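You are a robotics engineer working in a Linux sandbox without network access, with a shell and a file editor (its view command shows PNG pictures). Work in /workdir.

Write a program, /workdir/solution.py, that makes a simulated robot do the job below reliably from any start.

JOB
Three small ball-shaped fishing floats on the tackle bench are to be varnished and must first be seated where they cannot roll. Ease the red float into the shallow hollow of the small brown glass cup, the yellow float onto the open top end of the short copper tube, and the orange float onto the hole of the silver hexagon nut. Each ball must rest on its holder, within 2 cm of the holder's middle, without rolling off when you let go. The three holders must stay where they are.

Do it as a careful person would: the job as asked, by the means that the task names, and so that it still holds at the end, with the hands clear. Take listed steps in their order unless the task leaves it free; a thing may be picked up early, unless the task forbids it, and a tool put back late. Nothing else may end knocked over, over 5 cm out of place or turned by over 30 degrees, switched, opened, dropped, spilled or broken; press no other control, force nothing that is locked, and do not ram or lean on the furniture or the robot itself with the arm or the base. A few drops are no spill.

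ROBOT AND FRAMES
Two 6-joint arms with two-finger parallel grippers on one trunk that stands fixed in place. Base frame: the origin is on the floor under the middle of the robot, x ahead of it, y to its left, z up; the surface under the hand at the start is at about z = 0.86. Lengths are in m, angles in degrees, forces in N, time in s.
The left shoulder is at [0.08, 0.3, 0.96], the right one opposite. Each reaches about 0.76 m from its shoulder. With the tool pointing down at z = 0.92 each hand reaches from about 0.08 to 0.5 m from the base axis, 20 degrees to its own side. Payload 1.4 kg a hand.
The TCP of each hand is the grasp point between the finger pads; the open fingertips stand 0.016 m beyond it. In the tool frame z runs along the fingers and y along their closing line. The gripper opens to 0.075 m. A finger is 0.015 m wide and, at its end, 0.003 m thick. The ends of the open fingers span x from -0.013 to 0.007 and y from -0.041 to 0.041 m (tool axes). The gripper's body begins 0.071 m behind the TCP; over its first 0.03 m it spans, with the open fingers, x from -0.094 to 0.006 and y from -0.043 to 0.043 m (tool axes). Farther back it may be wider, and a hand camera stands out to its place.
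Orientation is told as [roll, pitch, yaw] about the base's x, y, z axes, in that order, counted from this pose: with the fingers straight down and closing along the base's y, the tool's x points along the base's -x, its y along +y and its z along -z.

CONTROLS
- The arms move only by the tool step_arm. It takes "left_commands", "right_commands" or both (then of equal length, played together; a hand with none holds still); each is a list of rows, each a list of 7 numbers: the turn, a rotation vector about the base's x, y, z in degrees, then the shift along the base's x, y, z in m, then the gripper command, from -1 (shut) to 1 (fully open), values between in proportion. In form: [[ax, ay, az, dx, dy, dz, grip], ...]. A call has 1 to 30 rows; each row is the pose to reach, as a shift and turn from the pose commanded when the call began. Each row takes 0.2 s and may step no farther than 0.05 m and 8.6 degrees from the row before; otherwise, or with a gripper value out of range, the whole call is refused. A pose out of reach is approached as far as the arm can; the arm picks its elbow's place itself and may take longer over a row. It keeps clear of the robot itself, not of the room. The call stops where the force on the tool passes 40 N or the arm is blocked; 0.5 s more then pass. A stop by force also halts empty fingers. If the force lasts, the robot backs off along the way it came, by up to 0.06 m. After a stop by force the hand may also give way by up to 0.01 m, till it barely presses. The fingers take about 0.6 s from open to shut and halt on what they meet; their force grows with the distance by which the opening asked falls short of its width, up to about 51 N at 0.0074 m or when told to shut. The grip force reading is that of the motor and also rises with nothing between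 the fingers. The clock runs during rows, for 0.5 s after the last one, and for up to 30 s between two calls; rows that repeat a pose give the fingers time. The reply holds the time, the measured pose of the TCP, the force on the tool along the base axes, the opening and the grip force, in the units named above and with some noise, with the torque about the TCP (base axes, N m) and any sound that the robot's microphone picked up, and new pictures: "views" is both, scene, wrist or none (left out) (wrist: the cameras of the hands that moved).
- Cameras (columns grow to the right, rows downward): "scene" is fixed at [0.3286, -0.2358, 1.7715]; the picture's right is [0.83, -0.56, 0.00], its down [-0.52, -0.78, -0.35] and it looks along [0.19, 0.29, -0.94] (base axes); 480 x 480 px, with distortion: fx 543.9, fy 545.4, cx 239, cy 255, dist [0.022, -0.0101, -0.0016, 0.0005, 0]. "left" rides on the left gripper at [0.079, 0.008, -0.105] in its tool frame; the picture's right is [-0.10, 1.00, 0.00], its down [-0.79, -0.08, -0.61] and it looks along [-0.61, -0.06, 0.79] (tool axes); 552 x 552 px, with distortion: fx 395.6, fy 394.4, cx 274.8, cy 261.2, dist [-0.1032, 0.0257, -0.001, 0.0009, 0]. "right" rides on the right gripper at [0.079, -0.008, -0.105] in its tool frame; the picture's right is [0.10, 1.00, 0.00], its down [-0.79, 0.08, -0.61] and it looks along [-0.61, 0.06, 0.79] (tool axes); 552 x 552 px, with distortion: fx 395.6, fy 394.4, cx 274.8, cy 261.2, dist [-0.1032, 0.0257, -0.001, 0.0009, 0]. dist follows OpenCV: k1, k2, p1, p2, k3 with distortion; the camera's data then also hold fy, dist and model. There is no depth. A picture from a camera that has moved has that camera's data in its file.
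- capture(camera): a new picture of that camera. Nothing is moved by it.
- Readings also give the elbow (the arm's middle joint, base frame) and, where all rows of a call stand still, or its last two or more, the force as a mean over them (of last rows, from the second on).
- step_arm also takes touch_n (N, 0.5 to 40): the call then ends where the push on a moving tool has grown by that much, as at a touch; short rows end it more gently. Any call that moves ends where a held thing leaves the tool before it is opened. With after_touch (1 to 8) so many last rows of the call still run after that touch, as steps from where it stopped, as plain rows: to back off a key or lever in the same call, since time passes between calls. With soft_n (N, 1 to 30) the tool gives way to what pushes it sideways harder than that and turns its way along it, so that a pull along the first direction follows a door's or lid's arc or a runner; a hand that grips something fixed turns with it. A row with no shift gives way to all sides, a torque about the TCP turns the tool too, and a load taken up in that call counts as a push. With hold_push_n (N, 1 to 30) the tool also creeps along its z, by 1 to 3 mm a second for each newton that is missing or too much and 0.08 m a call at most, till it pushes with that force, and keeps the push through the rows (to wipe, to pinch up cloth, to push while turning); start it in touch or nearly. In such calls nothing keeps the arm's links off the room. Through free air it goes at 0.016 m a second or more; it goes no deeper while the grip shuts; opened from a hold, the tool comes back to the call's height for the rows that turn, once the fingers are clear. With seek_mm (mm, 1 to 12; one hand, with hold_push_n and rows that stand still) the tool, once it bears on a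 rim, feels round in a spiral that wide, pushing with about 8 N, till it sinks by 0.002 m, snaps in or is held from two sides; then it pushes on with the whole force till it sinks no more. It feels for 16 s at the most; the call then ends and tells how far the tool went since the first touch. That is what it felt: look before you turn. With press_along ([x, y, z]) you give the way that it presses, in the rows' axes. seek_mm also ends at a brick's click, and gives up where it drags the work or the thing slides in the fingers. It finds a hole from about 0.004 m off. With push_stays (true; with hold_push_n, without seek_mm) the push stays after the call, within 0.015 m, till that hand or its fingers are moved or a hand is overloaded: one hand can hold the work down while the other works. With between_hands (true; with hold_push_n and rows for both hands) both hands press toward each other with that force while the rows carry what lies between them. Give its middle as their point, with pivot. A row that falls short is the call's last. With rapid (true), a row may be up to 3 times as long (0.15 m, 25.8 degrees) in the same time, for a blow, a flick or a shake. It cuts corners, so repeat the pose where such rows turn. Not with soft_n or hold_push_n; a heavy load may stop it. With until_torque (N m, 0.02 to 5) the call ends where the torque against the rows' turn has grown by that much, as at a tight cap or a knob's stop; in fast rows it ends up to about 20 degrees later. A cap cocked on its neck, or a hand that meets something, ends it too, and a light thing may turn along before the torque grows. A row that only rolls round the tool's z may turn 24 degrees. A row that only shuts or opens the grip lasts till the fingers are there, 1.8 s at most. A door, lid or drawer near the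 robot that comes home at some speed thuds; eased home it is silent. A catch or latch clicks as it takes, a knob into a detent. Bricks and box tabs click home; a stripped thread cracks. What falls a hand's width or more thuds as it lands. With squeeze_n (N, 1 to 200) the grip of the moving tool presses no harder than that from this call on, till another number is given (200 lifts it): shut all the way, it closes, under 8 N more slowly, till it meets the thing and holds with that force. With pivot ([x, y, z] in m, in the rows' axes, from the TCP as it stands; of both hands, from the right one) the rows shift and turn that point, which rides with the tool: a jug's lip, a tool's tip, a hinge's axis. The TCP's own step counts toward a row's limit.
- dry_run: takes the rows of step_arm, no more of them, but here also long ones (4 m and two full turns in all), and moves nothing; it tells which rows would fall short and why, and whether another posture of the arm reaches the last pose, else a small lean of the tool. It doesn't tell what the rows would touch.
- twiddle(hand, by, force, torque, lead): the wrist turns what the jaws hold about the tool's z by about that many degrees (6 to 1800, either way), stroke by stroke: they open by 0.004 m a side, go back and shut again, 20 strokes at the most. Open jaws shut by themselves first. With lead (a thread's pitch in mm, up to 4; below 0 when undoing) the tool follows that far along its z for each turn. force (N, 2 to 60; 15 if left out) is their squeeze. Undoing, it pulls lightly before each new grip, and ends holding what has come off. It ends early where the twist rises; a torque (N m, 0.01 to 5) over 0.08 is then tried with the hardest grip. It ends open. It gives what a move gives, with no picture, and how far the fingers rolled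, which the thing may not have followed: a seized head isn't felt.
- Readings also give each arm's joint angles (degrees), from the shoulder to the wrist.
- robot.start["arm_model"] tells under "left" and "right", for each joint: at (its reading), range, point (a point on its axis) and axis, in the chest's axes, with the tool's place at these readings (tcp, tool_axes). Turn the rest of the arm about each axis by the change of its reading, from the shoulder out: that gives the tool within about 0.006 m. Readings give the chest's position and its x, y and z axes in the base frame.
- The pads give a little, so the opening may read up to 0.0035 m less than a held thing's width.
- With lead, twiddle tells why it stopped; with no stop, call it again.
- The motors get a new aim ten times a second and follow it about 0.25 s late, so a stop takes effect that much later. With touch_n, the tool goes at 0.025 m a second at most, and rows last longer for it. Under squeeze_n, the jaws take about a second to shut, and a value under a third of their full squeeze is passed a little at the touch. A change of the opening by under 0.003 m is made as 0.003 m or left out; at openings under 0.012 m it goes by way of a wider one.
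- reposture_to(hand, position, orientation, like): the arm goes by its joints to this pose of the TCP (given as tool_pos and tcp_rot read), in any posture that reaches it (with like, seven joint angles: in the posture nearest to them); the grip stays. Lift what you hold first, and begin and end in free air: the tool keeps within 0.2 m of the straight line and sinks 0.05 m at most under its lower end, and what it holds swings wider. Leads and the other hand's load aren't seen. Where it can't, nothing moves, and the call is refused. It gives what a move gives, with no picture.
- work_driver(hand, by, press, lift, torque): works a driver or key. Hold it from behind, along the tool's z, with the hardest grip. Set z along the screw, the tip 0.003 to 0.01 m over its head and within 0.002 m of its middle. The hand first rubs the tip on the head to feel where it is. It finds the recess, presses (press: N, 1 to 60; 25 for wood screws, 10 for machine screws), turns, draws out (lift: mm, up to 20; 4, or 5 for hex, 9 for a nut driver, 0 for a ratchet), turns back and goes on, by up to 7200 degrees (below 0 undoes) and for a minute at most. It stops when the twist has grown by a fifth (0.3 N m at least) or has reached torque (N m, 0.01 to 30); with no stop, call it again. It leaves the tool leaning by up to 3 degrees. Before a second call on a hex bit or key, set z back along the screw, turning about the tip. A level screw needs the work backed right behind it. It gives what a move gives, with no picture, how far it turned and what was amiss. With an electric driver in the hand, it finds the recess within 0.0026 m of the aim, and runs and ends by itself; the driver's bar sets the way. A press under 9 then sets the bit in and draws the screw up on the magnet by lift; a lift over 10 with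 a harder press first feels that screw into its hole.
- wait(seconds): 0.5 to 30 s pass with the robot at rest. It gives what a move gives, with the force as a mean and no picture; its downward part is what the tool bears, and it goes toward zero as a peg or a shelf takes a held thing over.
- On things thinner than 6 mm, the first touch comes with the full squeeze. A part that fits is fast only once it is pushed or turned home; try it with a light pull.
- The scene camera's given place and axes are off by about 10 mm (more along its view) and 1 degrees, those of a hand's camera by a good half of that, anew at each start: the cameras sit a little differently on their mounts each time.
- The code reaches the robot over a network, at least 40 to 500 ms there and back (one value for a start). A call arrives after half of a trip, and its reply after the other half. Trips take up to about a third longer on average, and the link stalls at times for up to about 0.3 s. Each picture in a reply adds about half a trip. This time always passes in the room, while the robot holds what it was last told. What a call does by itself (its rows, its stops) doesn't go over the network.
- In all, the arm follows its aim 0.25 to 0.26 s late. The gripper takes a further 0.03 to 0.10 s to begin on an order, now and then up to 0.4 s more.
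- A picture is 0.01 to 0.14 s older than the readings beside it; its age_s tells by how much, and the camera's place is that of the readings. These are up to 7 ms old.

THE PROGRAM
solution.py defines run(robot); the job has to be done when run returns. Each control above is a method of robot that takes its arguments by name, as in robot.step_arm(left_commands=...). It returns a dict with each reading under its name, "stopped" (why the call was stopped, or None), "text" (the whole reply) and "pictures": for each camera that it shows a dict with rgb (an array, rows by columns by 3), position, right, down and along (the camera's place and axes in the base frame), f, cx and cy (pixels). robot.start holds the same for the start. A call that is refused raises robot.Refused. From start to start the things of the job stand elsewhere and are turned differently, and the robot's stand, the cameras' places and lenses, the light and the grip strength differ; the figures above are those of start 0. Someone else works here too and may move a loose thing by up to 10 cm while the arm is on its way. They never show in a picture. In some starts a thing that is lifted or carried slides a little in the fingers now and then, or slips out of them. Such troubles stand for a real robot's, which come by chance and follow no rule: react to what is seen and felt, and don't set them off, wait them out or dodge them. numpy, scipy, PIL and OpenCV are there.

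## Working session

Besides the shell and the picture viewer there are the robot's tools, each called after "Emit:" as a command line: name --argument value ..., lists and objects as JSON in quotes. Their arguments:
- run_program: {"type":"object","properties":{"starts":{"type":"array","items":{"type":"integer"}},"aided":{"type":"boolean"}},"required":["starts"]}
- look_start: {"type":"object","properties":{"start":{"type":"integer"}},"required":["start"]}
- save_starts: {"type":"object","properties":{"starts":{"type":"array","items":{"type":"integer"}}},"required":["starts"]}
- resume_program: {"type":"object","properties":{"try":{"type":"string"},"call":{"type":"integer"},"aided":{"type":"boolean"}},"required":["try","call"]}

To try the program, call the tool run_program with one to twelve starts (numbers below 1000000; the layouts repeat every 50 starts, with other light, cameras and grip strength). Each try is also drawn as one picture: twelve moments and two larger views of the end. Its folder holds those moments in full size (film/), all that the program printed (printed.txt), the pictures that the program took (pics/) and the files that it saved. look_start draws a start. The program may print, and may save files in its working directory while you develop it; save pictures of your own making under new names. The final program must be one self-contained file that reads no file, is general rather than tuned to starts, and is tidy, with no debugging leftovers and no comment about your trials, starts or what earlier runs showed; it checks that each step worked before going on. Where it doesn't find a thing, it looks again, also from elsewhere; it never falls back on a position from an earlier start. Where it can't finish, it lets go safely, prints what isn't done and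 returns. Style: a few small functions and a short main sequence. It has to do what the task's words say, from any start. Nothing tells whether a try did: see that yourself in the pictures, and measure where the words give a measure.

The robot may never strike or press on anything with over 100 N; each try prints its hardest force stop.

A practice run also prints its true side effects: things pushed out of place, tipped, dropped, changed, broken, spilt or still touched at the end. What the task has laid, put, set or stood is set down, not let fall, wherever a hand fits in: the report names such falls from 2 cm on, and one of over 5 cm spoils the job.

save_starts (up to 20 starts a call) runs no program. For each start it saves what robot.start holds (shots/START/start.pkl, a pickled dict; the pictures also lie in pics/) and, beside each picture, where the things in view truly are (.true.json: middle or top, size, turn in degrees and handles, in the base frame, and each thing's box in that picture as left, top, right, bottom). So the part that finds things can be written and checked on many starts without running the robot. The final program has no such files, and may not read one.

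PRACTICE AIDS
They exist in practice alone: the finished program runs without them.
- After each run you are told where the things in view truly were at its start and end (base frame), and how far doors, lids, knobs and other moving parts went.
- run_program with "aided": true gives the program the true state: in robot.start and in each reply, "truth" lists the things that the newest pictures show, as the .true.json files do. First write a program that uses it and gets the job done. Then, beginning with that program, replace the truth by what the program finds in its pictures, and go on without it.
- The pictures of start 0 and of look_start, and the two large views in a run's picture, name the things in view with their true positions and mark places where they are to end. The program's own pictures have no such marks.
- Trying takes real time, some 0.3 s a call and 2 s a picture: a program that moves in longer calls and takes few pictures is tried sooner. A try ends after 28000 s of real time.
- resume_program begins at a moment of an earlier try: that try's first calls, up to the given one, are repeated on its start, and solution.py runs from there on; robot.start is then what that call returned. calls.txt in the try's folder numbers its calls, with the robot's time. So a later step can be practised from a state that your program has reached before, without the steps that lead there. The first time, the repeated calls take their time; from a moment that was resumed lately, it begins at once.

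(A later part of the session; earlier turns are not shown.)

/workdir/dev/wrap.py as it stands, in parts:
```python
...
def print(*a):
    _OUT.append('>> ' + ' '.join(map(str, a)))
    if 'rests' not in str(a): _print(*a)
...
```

```bash
cd /workdir && cat solution.py
```

```text
"""Seats the red, yellow and orange floats on the glass cup, the copper tube and the hexagon nut.

The scene camera tells roughly where things stand. The hand camera then guides each grasp and each
seating by fitting the things' outlines, so the arm's own errors drop out. After every attempt the
scene camera shows what is seated and what is left to do.
"""
import cv2
import numpy as np
from scipy.optimize import linear_sum_assignment
from scipy.spatial.transform import Rotation

HOLDER = {"red": "cup", "yellow": "tube", "orange": "nut"}
ATTEMPTS = 8

UP = np.array([0.0, 0.0, 1.0])
FLAT = np.array([1.0, 1.0, 0.0])
BENCH_Z = 0.86
# Height of a float's middle and of a holder's top above its foot, and the things' radii.
HEIGHT = {"float": 0.016, "cup": 0.012, "tube": 0.034, "nut": 0.010}
RADIUS = {"float": 0.017, "cup": 0.020, "tube": 0.012, "nut": 0.012}
# The room left to a float as cylinders (radius, top above its middle); a touch at the stem tips it over.
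FLOAT_TIERS = [(0.017, 0.009), (0.012, 0.016), (0.008, 0.03)]

SHOULDER = {"left": np.array([0.06, 0.3, 0.96]), "right": np.array([0.06, -0.3, 0.96])}
FINGERS_DOWN = np.diag([-1.0, 1.0, -1.0])
FULL_OPENING = 0.075
PICK_OPENING = 0.058
SQUEEZE = 12
# In the tool frame: where a float is grasped, an open fingertip, and balls (x, y, z, radius) that cover
# the hand camera, its line of sight, the float and the gripper's body, and a finger from its inner face.
GRASP = np.array([0.0, 0.0, 0.008])
FINGERTIP = np.array([0.006, 0.0395, 0.016])
HAND = np.array([[0.085, 0, -0.113, 0.015], [0.04, 0, -0.11, 0.012], [0.051, 0, -0.065, 0.004],
                 [0.028, 0, -0.032, 0.004], [0, 0, 0.008, 0.017], [0, 0.08, -0.11, 0.012], [0, -0.08, -0.11, 0.012]])
FINGER = np.array([[0, 0.001, 0.008, 0.007], [0, 0.008, -0.03, 0.012], [0, 0.019, -0.075, 0.012],
                   [-0.035, 0.019, -0.07, 0.012]])

# Ranges of log brightness, log red/green and log green/blue, each counted from the bench's own.
COLOURS = {
    "red": [(-2.2, 0.3), (0.6, 2.0), (-0.5, 0.3)],
    "yellow": [(-1.8, 0.6), (-0.3, 0.14), (0.45, 2.0)],
    "orange": [(-1.8, 0.4), (0.2, 0.62), (0.55, 2.0)],
    "pale": [(-1.0, 1.2), (-0.45, 0.02), (-0.8, -0.1)],
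    "brown": [(-1.5, -0.3), (0.1, 0.55), (0.08, 0.7)],
    "dim": [(-1.5, -0.15), (-0.12, 0.55), (-0.35, 0.7)],
    "copper": [(-1.3, 0.1), (0.17, 0.62), (0.0, 0.8)],
    "bore": [(-2.5, -1.0), (-0.2, 0.7), (-0.6, 0.5)],
    "bare": [(-0.7, 0.6), (-0.22, 0.16), (-0.17, 0.4)],
}
# How much each colour speaks for or against a thing.
TINTS = {
    "red": {"red": 1, "pale": 0.7, "yellow": -1, "orange": -1},
    "yellow": {"yellow": 1, "pale": 0.7, "red": -1, "orange": -1},
    "orange": {"orange": 1, "pale": 0.7, "red": -1, "yellow": -1},
    "cup": {"brown": 0.5, "dim": 0.5},
    "tube": {"copper": 1, "bore": 0.7},
    "nut": {"pale": 1},
}


class Setback(Exception):
    """A step did not work; the attempt is given up and the bench looked at anew."""


class Unseen(Setback):
    """A thing is not where it was looked for."""


def unit(v):
    return v / np.linalg.norm(v)


def apart(a, b):
    """Distance as seen from above."""
    return np.linalg.norm((a - b)[..., :2], axis=-1)


def kind(name):
    return "float" if name in HOLDER else name


def label(name):
    return f"the {name} float" if name in HOLDER else f"the {name}"


# ---------------------------------------------------------------- seeing

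def lathe(parts, sides=24, tilt=0, turn=0):
    """Corner points of convex turned parts, each given as rings (radius, height) in mm."""
    a = np.arange(sides) * 2 * np.pi / sides
    pose = Rotation.from_euler("yz", (tilt, turn), degrees=True)
    return [pose.apply(np.vstack([np.c_[r * np.cos(a), r * np.sin(a), np.full(sides, z)] for r, z in rings])) / 1000
            for rings in parts]


def make_models():
    """For each kind of thing, a few rough models and the exact ones in every way it can stand."""
    body = [(8, -16.1), (14.7, -9.7), (17.45, 0), (14.6, 10.3), (4.1, 17.5)]
    parts = [body, [(17.45, 0)], [(4.1, 17.5), (4.1, 23.7)]]
    floats = [lathe(parts)] + [lathe(parts, 24, tilt, t) for tilt in (75, 90, 105) for t in range(0, 360, 15)]
    ball = lathe([[(16.8 * np.cos(a), 16.8 * np.sin(a)) for a in np.linspace(-1.5, 1.5, 13)]])
    cup = [lathe([[(19.1, -11.5), (20.7, 0)]])]
    cups = [lathe([[(19.4, -11.8), (21, 0)], [(21, 0)]], sides=12, turn=t) for t in range(0, 30, 5)]
    tube = [lathe([[(11.6, -34), (11.6, 0)], [(8.6, 0)]])]
    nuts = [lathe([[(12.1, -10), (12.1, 0)], [(5.7, 0)]], sides=6, turn=t) for t in range(0, 60, 5)]
    return {"float": ([ball, floats[0]], floats), "cup": (cup, cups), "tube": (tube, tube), "nut": (nuts[::4], nuts)}


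MODELS = make_models()


def stem(model):
    """The way that a float's stem points."""
    return unit(model[-1].mean(0))


def sample(image, pixels):
    flat = np.float32(pixels).reshape(-1, pixels.shape[-2], 2)
    return cv2.remap(image, flat, None, cv2.INTER_LINEAR).reshape(pixels.shape[:-1] + (-1,))


def edge_field(rgb):
    """Colour edges as vectors at twice their angle, evened out so that faint ones count too."""
    r, g, b = cv2.GaussianBlur(np.float32(rgb), (0, 0), 1.0).transpose(2, 0, 1)
    gy, gx = np.gradient(np.dstack([(r + g + b) / 3, r - 1.3 * g, g - 1.45 * b]), axis=(0, 1))
    energy = (gx * gx + gy * gy).sum(2)
    level = cv2.GaussianBlur(energy, (0, 0), 2.5) + 3 * np.median(energy) + 1e-3
    return np.dstack([(gx * gx - gy * gy).sum(2), 2 * (gx * gy).sum(2)]) / level[..., None]


def along_outline(corners, spans, count):
    """Evenly spaced points on a chain of straight sides, and the side that each lies on."""
    lengths = np.linalg.norm(spans, axis=1)
    ends = np.cumsum(lengths)
    at = (np.arange(count) + 0.5) / count * ends[-1]
    k = np.searchsorted(ends, at)
    return corners[k] + spans[k] * (1 - (ends[k] - at) / lengths[k])[:, None], spans[k]


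def find_fingertips(grey):
    """Pixels of the two tips of the dark, open fingers."""
    finger, behind = np.percentile(grey[400:440], 18), np.percentile(grey[100:330], 60)
    dark = cv2.morphologyEx(np.uint8(grey < 0.6 * finger + 0.4 * behind), cv2.MORPH_OPEN, np.ones((3, 3)))
    labels = cv2.connectedComponents(dark)[1]
    rows, columns = np.nonzero(np.isin(labels, labels[400][dark[400] > 0]))
    tips = []
    for side in (abs(columns - 165) < 75, abs(columns - 385) < 75):
        if not side.any():
            return None
        top = rows[side].min()
        tips.append([columns[side & (rows <= top + 4)].mean(), top])
    return np.array(tips)


class View:
    """A picture with its camera, in which things are found by their outline and colour."""

    def __init__(self, picture):
        self.eye = np.array(picture["position"], float)
        self.axes = np.array([picture["right"], picture["down"], picture["along"]])
        self.lens = np.array([[picture["f"], 0, picture["cx"]], [0, picture["fy"], picture["cy"]], [0, 0, 1]])
        self.distortion = np.array(picture["dist"], float)
        self.edges = edge_field(picture["rgb"])
        r, g, b = np.log(cv2.GaussianBlur(np.float32(picture["rgb"]), (0, 0), 0.7) + 12).transpose(2, 0, 1)
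        self.tones = np.dstack([(r + g + b) / 3, r - g, g - b])
        self.tones -= self.bench_tone()
        self.fields = {}

    def project(self, points):
        local = (np.reshape(points, (-1, 3)) - self.eye) @ self.axes.T
        local[:, 2] = np.maximum(local[:, 2], 0.7 * np.hypot(local[:, 0], local[:, 1]) + 1e-6)
        pixels = cv2.projectPoints(local, np.zeros(3), np.zeros(3), self.lens, self.distortion)[0]
        return pixels.reshape(np.shape(points)[:-1] + (2,))

    def rays(self, pixels):
        flat = cv2.undistortPoints(np.float64(pixels).reshape(-1, 1, 2), self.lens, self.distortion)[:, 0]
        return (np.c_[flat, np.ones(len(flat))] @ self.axes).reshape(np.shape(pixels)[:-1] + (3,))

    def depth(self, spot):
        return max((spot - self.eye) @ self.axes[2], 0.08)

    def at_height(self, spot, z):
        """The point at height z on the line of sight to spot."""
        ray = spot - self.eye
        return self.eye + ray * (z - self.eye[2]) / np.minimum(ray[..., 2:], -1e-6)

    def bench_tone(self):
        rows, columns = np.mgrid[4:self.tones.shape[0]:8, 4:self.tones.shape[1]:8].reshape(2, -1)
        x, y, _ = self.at_height(self.eye + self.rays(np.c_[columns, rows]), BENCH_Z).T
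        tones = self.tones[rows, columns]
        wood = (tones[:, 0] > 3.9) & (tones[:, 1] + tones[:, 2] > 0.3) & (x > 0.36) & (x < 0.8) & (abs(y) < 0.35)
        return np.median(tones[wood] if wood.sum() > 50 else tones, axis=0)

    def match(self, colour, tones):
        low, high = np.float32(COLOURS[colour]).T
        return np.clip(np.minimum(tones - low, high - tones).min(-1) / 0.12 + 0.5, 0, 1)

    def shows(self, colour, points):
        """How well the colour is seen at each of the points, from 0 to 1."""
        pixels = self.project(points)
        inside = ((pixels > 0) & (pixels < self.tones.shape[1::-1])).all(-1)
        return self.match(colour, sample(self.tones, pixels)) * inside

    def field(self, name):
        if name not in self.fields:
            tint = sum(weight * self.match(colour, self.tones) for colour, weight in TINTS[name].items())
            self.fields[name] = np.float32(np.dstack([self.edges, np.minimum(tint, 1)]))
        return self.fields[name]

    def stencil(self, model, spot, count=72):
        """Pixels and weights that ask for edges on the outline, and for the colour inside but not outside."""
        hulls = [cv2.convexHull(np.float32(self.project(spot + part)))[:, 0] for part in model]
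        sides = [np.roll(hull, -1, 0) - hull for hull in hulls]
        outline, direction = along_outline(np.vstack(hulls), np.vstack(sides), count)
        rim = along_outline(hulls[0], sides[0], 12)[0]
        pixels = np.vstack([outline] + [rim.mean(0) + size * (rim - rim.mean(0)) for size in (0.45, 0.8, 1.35)])
        angle = 2 * np.arctan2(direction[:, 1], direction[:, 0])
        weights = np.zeros((len(pixels), 3), np.float32)
        weights[:count, :2] = -np.c_[np.cos(angle), np.sin(angle)] / count
        weights[count:, 2] = np.repeat([0.5, 0.5, -1], 12) / 12
        return pixels, weights.ravel()

    def search(self, name, models, spot, reach, step, scales, guess=0, doubt=np.inf):
        """Best (score, place, model) within reach pixels of spot; places far from guess count less."""
        grid = np.arange(-reach, reach + step / 2, step)
        shifts = np.float32(np.dstack(np.meshgrid(grid, grid)).reshape(-1, 2))
        anchor = self.project(spot)
        rays = self.rays(anchor + shifts) * self.depth(spot)
        best = (-np.inf,)
        for model in models:
            pixels, weights = self.stencil(model, spot)
            for scale in scales:
                found = sample(self.field(name), np.float32(anchor + scale * (pixels - anchor)) + shifts[:, None])
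                places = self.eye + rays / scale
                scores = found.reshape(len(shifts), -1) @ weights - 0.3 * ((places - guess) ** 2).sum(1) / doubt ** 2
                if scores.max() > best[0]:
                    best = scores.max(), places[scores.argmax()], model
        return best

    def painted_like(self, models, spot):
        """The first of a float's models, and others only if they have the painted half far more where it is seen."""
        ball = MODELS["float"][0][0][0]
        facing = ball[ball @ unit(self.eye - spot) > 0.005]
        paint = np.clip(4 * sample(self.tones, self.project(spot + facing))[:, 1:].sum(1) - 0.2, -1, 1)
        fits = np.array([np.mean(paint * np.tanh(facing @ stem(model) / 0.002)) for model in models])
        return models[:1] + [models[k] for k in fits.argsort()[-9:] if fits.max() > fits[0] + 0.22]

    def locate(self, name, guess, doubt, model=None):
        """Score, place and model of a thing within about doubt of guess; its distance comes from its size."""
        angle = min(doubt / self.depth(guess), 0.28)
        scales = np.exp(np.linspace(-angle, angle, 2 * int(angle / 0.025) + 3))
        rough, exact = MODELS[kind(name)] if model is None else ([model], [model])
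        _, spot, _ = self.search(name, rough, guess, self.lens[0, 0] * angle, 1.5, scales, guess, doubt)
        if name in HOLDER:
            exact = self.painted_like(exact, spot)
        _, spot, model = self.search(name, exact, spot, 5, 1, np.linspace(0.92, 1.08, 9), guess, doubt)
        return self.search(name, [model], spot, 1.5, 0.3, np.linspace(0.976, 1.024, 13), guess, doubt)

    def levelling(self, name, spot, model):
        """The turn of the camera that makes a thing look as level as it stands."""
        ahead = unit((spot - self.eye) * FLAT)
        turn = np.eye(3)
        for axis in (np.cross(UP, ahead), ahead):
            turns = Rotation.from_rotvec(np.outer(np.arange(-7.5, 8, 1.5), axis), degrees=True)
            scores = np.array([self.search(name, [[part @ turn @ tilt for part in model]], spot, 4, 0.8,
                                           np.linspace(0.92, 1.08, 13))[0] for tilt in turns.as_matrix()])
            turn = turn @ turns.mean(np.exp((scores - scores.max()) / 0.025)).as_matrix()
        return turn

    def on_bare_wood(self, spot):
        """What a match gains by standing free on the bench."""
        return 0.8 * self.shows("bare", spot + lathe([[(33, 0)]])[0]).mean()

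    def sweep(self, name, scales):
        """(score, place) of whatever on the bench looks like the thing."""
        model = MODELS[kind(name)][0][:1]
        hits = []
        for x, y in np.mgrid[0.3:0.82:0.05, -0.5:0.52:0.05].reshape(2, -1).T:
            tile = np.array([x, y, BENCH_Z + HEIGHT[kind(name)]])
            reach = self.lens[0, 0] * 0.028 / self.depth(tile)
            if (abs(self.project(tile) - self.lens[:2, 2]) > self.lens[:2, 2] + reach).any():
                continue
            score, spot, _ = self.search(name, model, tile, reach, min(reach / 16, 2), scales)
            if score > 0.6:
                score, spot, _ = self.search(name, model, spot, 1.5, 0.5, (0.95, 1, 1.05))
                hits.append((score + self.on_bare_wood(spot), spot))
        return hits


# ---------------------------------------------------------------- moving

def tool_axes(heading, lean):
    """The tool's axes with the fingers leaning from straight down toward the heading (degrees)."""
    return Rotation.from_euler("yz", (-lean, heading), degrees=True).as_matrix() @ FINGERS_DOWN


def way_in(hand, spot, axes, laden):
    """Forward and down, so no joint has to turn back; with a float also slant, so the first takes up its play."""
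    way = unit(0.9 * unit(axes[:, 2] * FLAT) - UP)
    aside = unit(np.cross(UP, spot - SHOULDER[hand]))
    return way + aside * np.copysign(max(0, 0.16 * laden - abs(way @ aside)), way @ aside)


class Arm:
    """One arm with its gripper and hand camera."""

    def __init__(self, robot, hand):
< truncated lines 308-505 >
...ll."""
        grid = np.moveaxis(np.mgrid[0.33:0.8:0.01, -0.5:0.5:0.01, BENCH_Z + 0.008:BENCH_Z + 0.009][..., 0], 0, -1)
        covered = view.shows("bare", grid) < 0.2
        covered[:np.argmax(covered[:, 30:70].mean(1) < 0.3) + 2] = False
        for place in self.places.values():
            covered &= apart(grid, view.at_height(place, BENCH_Z + 0.008)) > 0.032
        solid = cv2.morphologyEx(np.uint8(covered), cv2.MORPH_CLOSE, np.ones((3, 3)))
        bulky = cv2.dilate(cv2.erode(solid, np.ones((8, 8))), np.ones((13, 13)))
        self.clutter = np.dstack([grid[..., :2], 0.004 + 0.016 * bulky, BENCH_Z + 0.02 + 0.15 * bulky])[covered]

    def register(self, hand, name, spot):
        """A close sighting mends a roughly known place, tells that a thing was moved, or measures the shift."""
        if name in self.rough:
            self.places[name] = self.places[name] + (spot - self.where(name)) * FLAT
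        elif self.measured_by == hand and apart(spot, self.where(name)) > 0.03:
            self.measured_by = None
            raise Setback(f"{label(name)} is not where it was")
        else:
            self.shift, self.measured_by = spot - self.places[name], hand

    def refute(self, name):
        self.refuted.append((name, self.places.pop(name)))
        self.measured_by = None

    def obstacles(self, *spared):
        """Upright cylinders (x, y, radius, top) for everything but the spared things."""
        rows = list(self.clutter)
        for name in self.places.keys() - set(spared):
            place = self.seat(name) if name in self.seated else self.places[name]
            tiers = FLOAT_TIERS if name in HOLDER else [(RADIUS[name], 0)]
            rows += [[*place[:2], radius, place[2] + top] for radius, top in tiers]
        return np.array(rows + [[0, 0, 0, BENCH_Z]])

    def ceiling(self):
        """The height at which the hand passes over all small things."""
        return self.obstacles()[len(self.clutter):, 3].max(initial=BENCH_Z + 0.034) + self.shift[2] + 0.048


def glimpses(view, name):
    """(score, place) of the likeliest matches for a thing in a hand camera's view from afar."""
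    z = BENCH_Z + HEIGHT[kind(name)]
    for _, spot in sorted(view.sweep(name, np.linspace(0.85, 1.15, 7)), key=lambda hit: -hit[0])[:3]:
        score, spot, _ = view.locate(name, view.at_height(spot, z), 0.045)
        if score > 1.3 and abs(spot[2] - z) < 0.045:
            yield score + view.on_bare_wood(spot), spot * FLAT + z * UP


def search_with_hands(arms, bench, name):
    """Looks over the bench with the hand cameras for a thing that the scene camera does not show."""
    hits = []
    for arm in arms:
        for heading in (-45, -20, 10):
            axes = tool_axes(heading * arm.side, 32)
            arm.move(SHOULDER[arm.hand] + 0.29 * unit(axes[:, 2] * FLAT) + 0.13 * UP, axes, 0.04, views="wrist")
            hits += [(score, spot - bench.shift * FLAT) for score, spot in glimpses(arm.look(), name)]
        arm.park()
    ruled_out = [*bench.places.values(), *(place for other, place in bench.refuted if other == name)]
    hits = [hit for hit in hits if all(apart(hit[1], place) > 0.03 for place in ruled_out)]
    if not hits:
        bench.refuted = [(other, place) for other, place in bench.refuted if other != name]
        raise Setback(f"{label(name)} is nowhere to be seen")
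    bench.places[name] = max(hits, key=lambda hit: hit[0])[1]
    bench.rough.add(name)


# ---------------------------------------------------------------- planning

def stretch(hand, tcp, axes):
    """Distance from shoulder to wrist; the arm is straight at 0.516 m."""
    wrist = tcp + axes @ [-0.0436, 0, -0.1665] - SHOULDER[hand]
    out = unit(wrist * FLAT)
    return np.linalg.norm(wrist - 0.074 * unit(out * (axes[:, 2] @ out) + UP * axes[2, 2]) - 0.02 * out)


def under_camera(height, axes):
    """The gap from the hand camera down to the bench with the TCP that high above it."""
    return height + axes[2] @ HAND[0, :3] - HAND[0, 3]


def swept(tcp, axes, way, laden):
    """Balls (x, y, z, radius) that cover the hand on its way in, below which it may dip between two steps."""
    for back in (0, 0.02, 0.04, 0.06, 0.085):
        finger = FINGER + [0, RADIUS["float"] if laden and back else PICK_OPENING / 2, 0, 0]
        balls = np.vstack([HAND, finger, finger * [1, -1, 1, 1]])
        yield np.c_[tcp - back * way - min(0.3 * back, 0.012) * UP + balls[:, :3] @ axes.T, balls[:, 3]]


def clearance(balls, obstacles):
    """The least gap between balls and upright cylinders."""
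    aside = apart(balls[:, None], obstacles) - obstacles[:, 2]
    above = balls[:, None, 2] - obstacles[:, 3]
    gaps = np.hypot(np.maximum(aside, 0), np.maximum(above, 0)) + np.minimum(np.maximum(aside, above), 0)
    return (gaps.min(1) - balls[:, 3]).min()


def postures(arm, bench, place, obstacles, tried, laden):
    """(cost, lean, tool axes) of the ways in which the arm can hold a float at that place."""
    out = place + bench.shift - SHOULDER[arm.hand]
    distances = apart(obstacles[:, :3], place)
    near = obstacles[distances < distances.min() + 0.25]
    ways = []
    for lean in range(24, 65, 2):
        for swing in range(-55, 56, 10):
            axes = tool_axes(np.degrees(np.arctan2(out[1], out[0])) + swing, lean)
            tcp = place - axes @ GRASP
            reach = stretch(arm.hand, tcp + bench.shift, axes @ arm.skew.T)
            below = under_camera(tcp[2] - BENCH_Z, axes)
            if reach < 0.555 and below > -0.001:
                way = way_in(arm.hand, place + bench.shift, axes, laden)
                gap = min(clearance(np.vstack([*swept(tcp, axes, way, laden)]), near), below + 0.005)
                cost = ((max(0, 0.02 - gap) / 0.006) ** 2 + (max(0, reach - 0.49) / 0.012) ** 2 + (swing / 30) ** 2
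                        + ((lean - 34) / 15) ** 2 + 3 * sum(other[:, 2] @ axes[:, 2] > 0.985 for other in tried))
                ways.append((cost, lean, axes))
    return ways


def best_transfer(arms, bench, colour, start, goal, tried):
    """The cheapest (cost, arm, axes to pick, axes to put down).

    A float that lies on its side is gripped along or across its stem; equal leans keep any float level.
    """
    best = (np.inf, None, None, None)
    for arm in arms:
        puts = postures(arm, bench, goal, bench.obstacles(colour, HOLDER[colour]), tried, laden=True)
        picks = postures(arm, bench, start, bench.obstacles(colour), tried, laden=False) if puts else []
        for pick_cost, pick_lean, pick in picks:
            pick_cost += 40 * ((bench.stems[colour] @ pick[:, 1]) * np.cross(bench.stems[colour], pick[:, 1])[2]) ** 2
            for put_cost, put_lean, put in puts:
                cost = pick_cost + put_cost + ((pick_lean - put_lean) / 3) ** 2
                if cost < best[0]:
                    best = cost, arm, pick, put
    return best


def free_place(bench):
    """The place in the middle of the bench, where both arms reach, that is farthest from other things."""
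    places = np.mgrid[0.43:0.5:0.02, -0.1:0.11:0.02, BENCH_Z + HEIGHT["float"]:BENCH_Z + 0.02].reshape(3, -1).T
    return places[apart(places[:, None], bench.obstacles()[:, :3]).min(1).argmax()]


def plan(arms, bench, colour, tried):
    """(arm, axes to pick, axes to put down, stopover); a stopover hands the float over to the other arm."""
    start, goal = bench.places[colour], bench.seat(colour)
    cost, *direct = best_transfer(arms, bench, colour, start, goal, tried)
    if cost > 30:
        stopover = free_place(bench)
        relay_cost, *relay = best_transfer(arms, bench, colour, start, stopover, tried)
        if relay_cost + best_transfer(arms, bench, colour, stopover, goal, tried)[0] + 20 < cost:
            return *relay, stopover
    if cost == np.inf:
        raise Setback(f"{label(colour)} or its holder is out of reach")
    return *direct, None


# ---------------------------------------------------------------- steps

def stand_off(arm, bench, spot, axes):
    """Brings the hand behind and above spot, from where its camera sees it."""
    back = 0.06 + 0.002 * (np.degrees(np.arccos(-axes[2, 2])) - 30)
    tcp = spot - axes @ arm.hold - back * unit(axes[:, 2] * FLAT) + 0.08 * UP
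    tcp[2] = max(tcp[2], bench.ceiling())
    arm.move(tcp, axes, 0.025 if arm.colour else 0.04, views="wrist")


def sight(arm, bench, name):
    """Finds a thing with the hand camera near where the scene camera showed it."""
    try:
        spot, model = arm.see(name, bench.where(name), 0.055, 1.1 if name in HOLDER else 1.2)
    except Unseen:
        bench.refute(name)
        raise
    bench.register(arm.hand, name, spot)
    return spot, model


def advance(arm, name, spot, back, axes):
    """One step of the way in, ending back short of the thing; the tool leans further if its reach asks for it."""
    for _ in range(10):
        tcp, leant = spot - arm.aim(axes), axes @ Rotation.from_euler("y", -1, degrees=True).as_matrix()
        height = tcp[2] - spot[2] + HEIGHT[kind(name)]
        if stretch(arm.hand, tcp, axes @ arm.skew.T) > 0.51 and under_camera(height, leant) > 0.001:
            axes = leant
    step = min(0.005 + 0.55 * np.linalg.norm(back), 0.015)
    arm.move(spot - arm.aim(axes) - back, axes, step, views="wrist")


def descend(arm, name, spot, axes, known):
    """Steps down the slope to a thing, aiming anew by the hand camera after each step; gives its place and the miss."""
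    way = way_in(arm.hand, spot, axes, laden=bool(arm.colour))
    for gap, doubt in ((0.085, 0.03), (0.042, 0.018)):
        advance(arm, name, spot, gap * way, axes)
        spot, _ = arm.see(name, spot, doubt, 1.0, known)
        axes = arm.axes
    for gap, least in ((0.019, 0.7), (0.007, 0), (0, 0), (0, 0)):
        advance(arm, name, spot, gap * way, arm.axes)
        spot = arm.follow(name, spot, least, known)
        missing = spot - arm.aim(arm.axes) - arm.tcp
        if np.linalg.norm(missing - gap * way) > 0.016:
            raise Setback(f"the {arm.hand} hand did not get to {label(name)}")
        if gap == 0 and missing[2] > -0.0025 and apart(missing, 0) < 0.0045:
            break
    return spot, np.hypot(apart(missing, 0), min(missing[2], 0))


def close_in(arm, name, spot, axes, known=None):
    """Brings the hand to a thing; after too wide a miss it backs off and comes again."""
    for slack in (0.42, 0.5, 0.62):
        spot, miss = descend(arm, name, spot, axes, known)
        if miss < slack * RADIUS[kind(name)]:
            return spot
        arm.rise(arm.tcp[2] + 0.07)
    raise Setback(f"the {arm.hand} hand keeps missing {label(name)}")


def pick_up(arm, bench, colour, spot, model, axes):
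    """Grasps the float and lifts it."""
    arm.opening = PICK_OPENING
    spot = close_in(arm, colour, spot, axes, model)
    _, spot, _ = arm.find(colour, spot, 0.012, 0.8, model)
    if np.linalg.norm(spot - arm.tcp - arm.aim(arm.axes)) > 0.011:
        raise Setback(f"{label(colour)} is not between the fingers")
    bench.register(arm.hand, colour, spot)
    arm.set_fingers(0, 0)
    if not 0.024 < arm.width < 0.038:
        raise Setback(f"the fingers have no square grip on {label(colour)}")
    arm.colour, arm.origin = colour, (spot, arm.axes)
    arm.hold, arm.up = (spot - arm.tcp) @ arm.axes * [1, 0, 1], UP @ arm.axes
    arm.model = [part @ arm.axes for part in model]
    arm.rise(bench.ceiling())


def let_go(arm):
    """Loosens the fingers before opening them, so that the float settles without a kick."""
    arm.colour, arm.hold = None, GRASP
    arm.set_fingers(arm.width + 0.005, max(arm.width + 0.018, 0.049))


def seat_float(arm, bench, axes):
    """Carries the float to its holder, eases its foot onto the holder's middle and lets go."""
    colour, holder = arm.colour, HOLDER[arm.colour]
    stand_off(arm, bench, bench.seat(colour) + bench.shift, axes)
    spot, _ = sight(arm, bench, holder)
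    close_in(arm, holder, spot, axes)
    let_go(arm)
    bench.places[colour] = bench.seat(colour)
    bench.seated.add(colour)


def set_down(arm, bench, spot, axes):
    """Stands the float on the bare bench."""
    arm.rise(bench.ceiling())
    stand_off(arm, bench, spot, axes)
    way = way_in(arm.hand, spot, axes, laden=False)
    for gap in (0.085, 0.04, 0.015, 0.005, 0):
        arm.move(spot - arm.axes @ arm.hold - gap * way, step=0.012)
    let_go(arm)


def clear_away(arm, bench):
    """Opens the hand and takes it up, back the way it came and aside."""
    if arm.opening < 0.04:
        let_go(arm)
    if not arm.parked:
        arm.rise(bench.ceiling())
        if arm.tcp[0] > 0.52:
            arm.move(arm.tcp - (arm.tcp[0] - 0.47) * unit(arm.axes[:, 2] * FLAT) + 0.015 * UP)
        arm.park()


def worked(step, *arguments):
    """Runs a step and tells whether it went through."""
    try:
        step(*arguments)
        return True
    except Setback as setback:
        print(f"Setback: {setback}")
        return False


def withdraw(arm, bench):
    """Puts back what the hand still holds and clears it away."""
    for _ in range(2):
        if arm.colour:
            worked(set_down, arm, bench, *arm.origin)
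    for _ in range(3):
        if worked(clear_away, arm, bench):
            break


def wake(arm):
    """Takes the arm out of the scene camera's view; on the way its own camera learns the fingertips."""
    arm.move(arm.tcp + 0.09 * UP, views="wrist")
    arm.look()
    arm.park(views="wrist")
    arm.look()


def transfer(arms, bench, colour, tried):
    """One attempt to bring a float to its holder; the plan is made again after the first close look."""
    for name in (colour, HOLDER[colour]):
        if name not in bench.places:
            search_with_hands(arms, bench, name)
    for _ in range(2):
        arm, pick, put, stopover = plan(arms, bench, colour, tried)
        withdraw(arms[1 - arms.index(arm)], bench)
        stand_off(arm, bench, bench.where(colour), pick)
        spot, model = sight(arm, bench, colour)
        bench.stems[colour] = stem(model)
    tried.append(pick)
    pick_up(arm, bench, colour, spot, model, pick)
    tried[-1] = put
    if stopover is None:
        seat_float(arm, bench, put)
    else:
        set_down(arm, bench, stopover + bench.shift, put)


def run(robot):
    arms, bench = [Arm(robot, hand) for hand in SHOULDER], Bench(robot)
    for arm in arms:
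        worked(wake, arm)
    attempts, tried = dict.fromkeys(HOLDER, 0), {colour: [] for colour in HOLDER}
    while True:
        bench.survey()
        colour = next((c for c in HOLDER if c not in bench.seated and attempts[c] < ATTEMPTS), None)
        if colour is None:
            break
        attempts[colour] += 1
        worked(transfer, arms, bench, colour, tried[colour])
        for arm in arms:
            withdraw(arm, bench)
    for colour, holder in HOLDER.items():
        print(f"The {colour} float {'rests' if colour in bench.seated else 'is NOT seated'} on the {holder}.")
```

```bash
cd /workdir/dev && cat ends.py && python ends.py '050_*' && python -c "
from PIL import Image
print(Image.open('v.png').size)"
```

```text
import sys,glob,cv2,numpy as np
ims=[]
for d in sorted(glob.glob(f'/workdir/runs/{sys.argv[1]}')):
    f=sorted(glob.glob(d+'/pics/*scene*.png')+glob.glob(d+'/pics/*scene*.jpg'))[-1]
    im=cv2.imread(f); cv2.putText(im,d.split('_')[-1],(5,25),0,0.8,(255,255,255),2); ims.append(im)
while len(ims)%4: ims.append(ims[0]*0)
cv2.imwrite('/workdir/dev/v.png',np.vstack([np.hstack(ims[k:k+4]) for k in range(0,len(ims),4)]))
(1920, 1440)
```

View /workdir/dev/v.png

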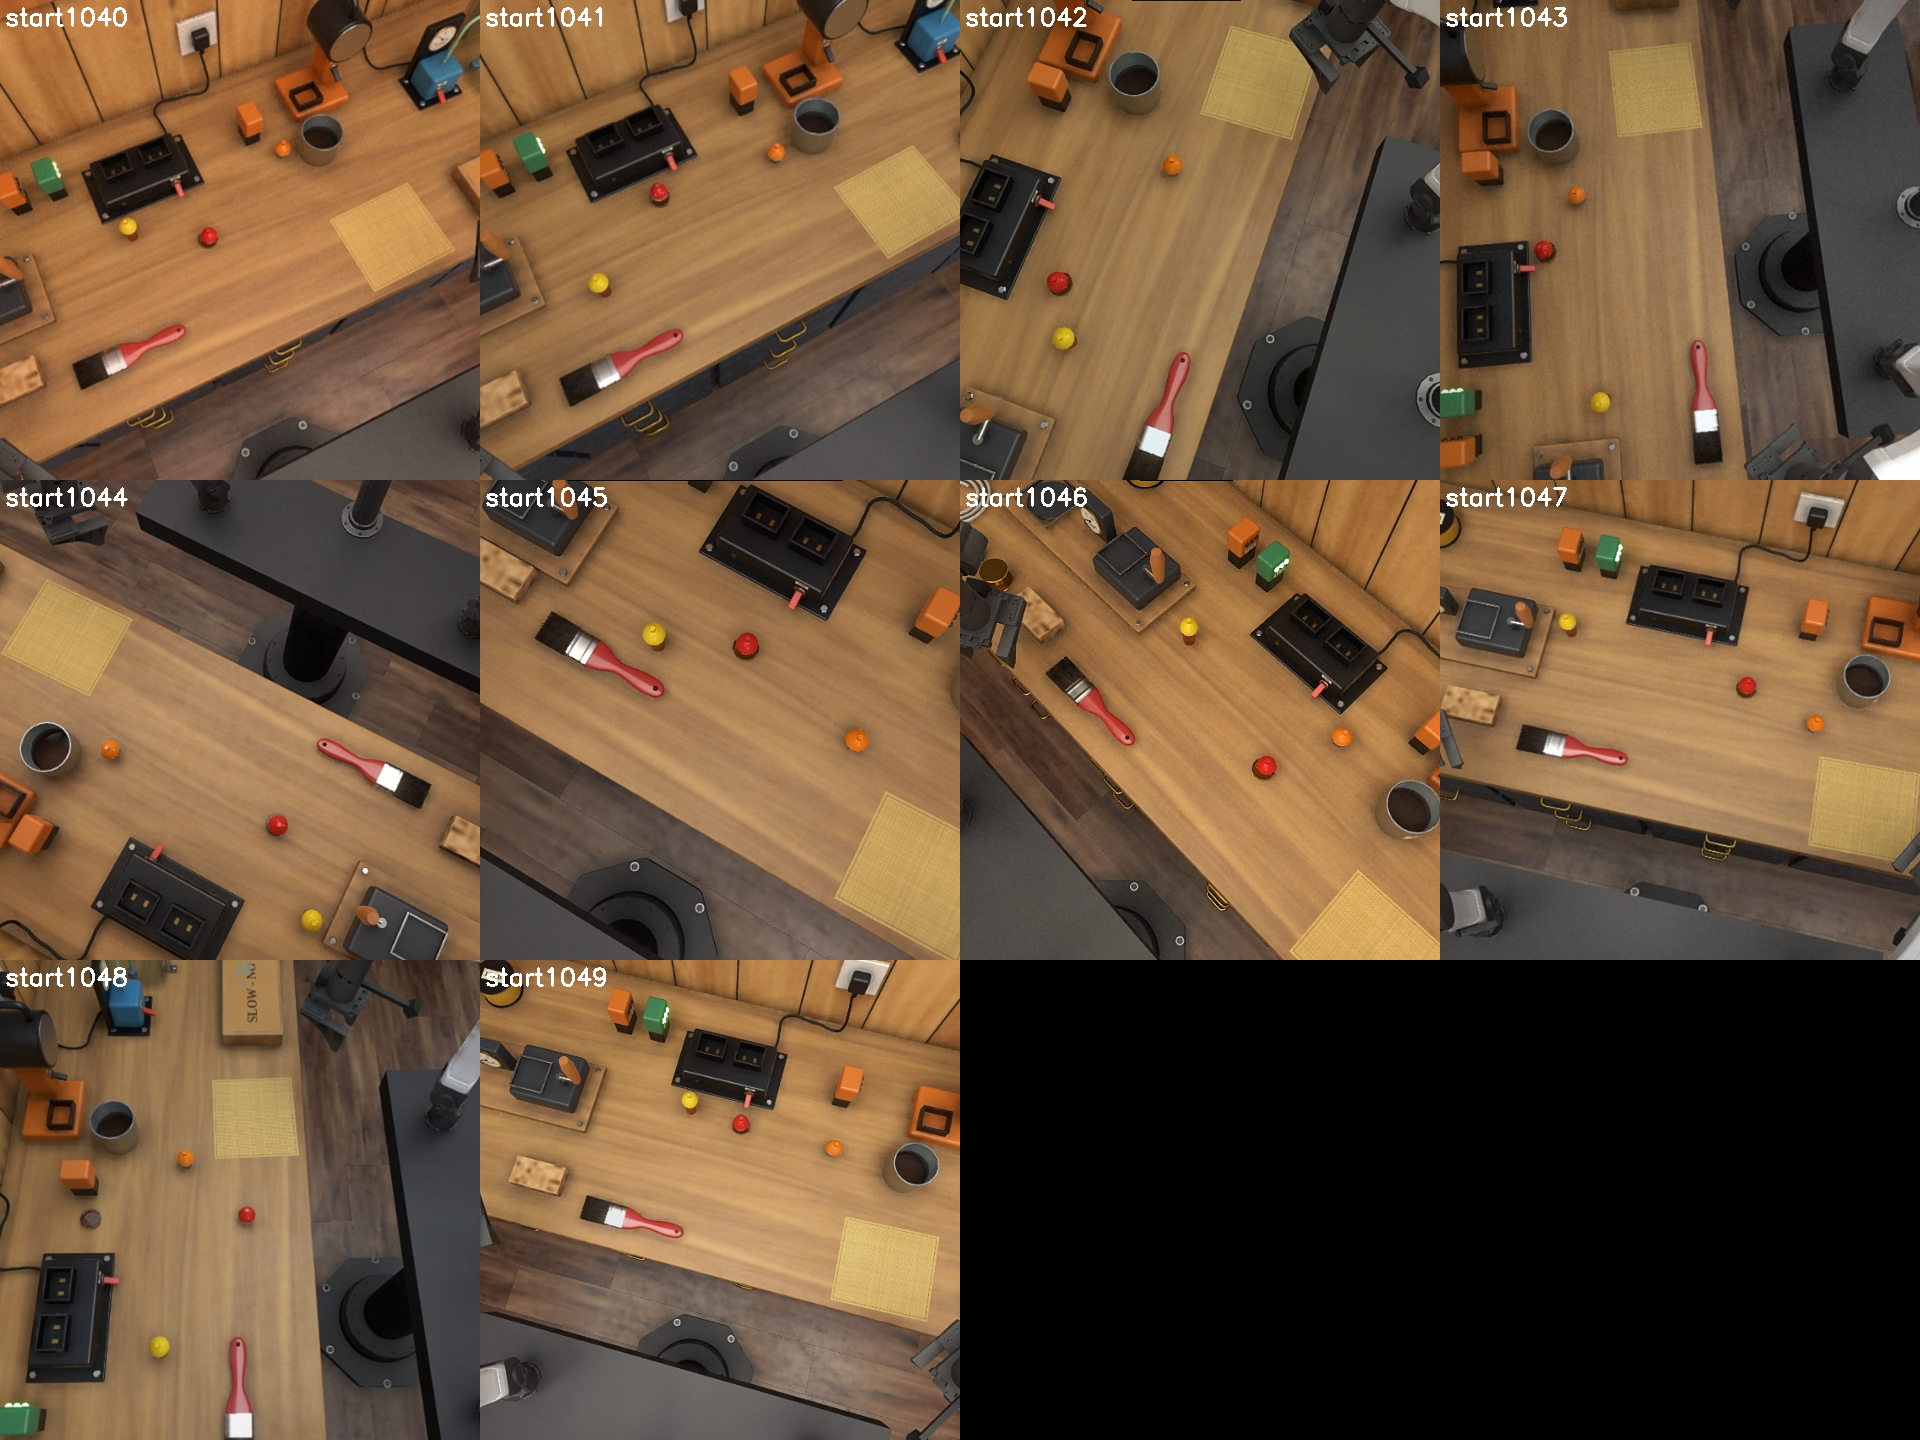

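```bash
cd /workdir && grep -l "does not see\|not where" runs/0{45,47,48,49,50}_*/printed.txt | wc -l; cat runs/050_start1048/printed.txt | tail -4; cat runs/050_start1049/printed.txt; ls runs/050_start1048 runs/046_start1003; cat runs/046_start1003/printed.txt | tail -20; ls runs | grep -E "start(48|98|148|198|248|298|348|398|448|498|548|598|648|698|748|798|848|898|948|998)$"
```

```text
16
Setback: the red float or its holder is out of reach
The red float is NOT seated on the cup.
The yellow float rests on the tube.
The orange float rests on the nut.
The red float rests on the cup.
The yellow float rests on the tube.
The orange float rests on the nut.
runs/046_start1003:
calls.txt
film
film.png
log.pkl
out.txt
pics
printed.txt
solution.py

runs/050_start1048:
calls.txt
film
film.png
pics
printed.txt
solution.py
Setback: the left hand's camera does not see the yellow float
029_start48
043_start48
```

```bash
cd /workdir/dev && for r in 047 048 049; do python ends.py "${r}_*" && cp v.png ends_$r.png; done; cd /workdir; for d in runs/0{45,47,48,49,50}_*; do cmp -s solution.py $d/solution.py || echo "differs $d"; done; echo checked
```

```text
checked
```

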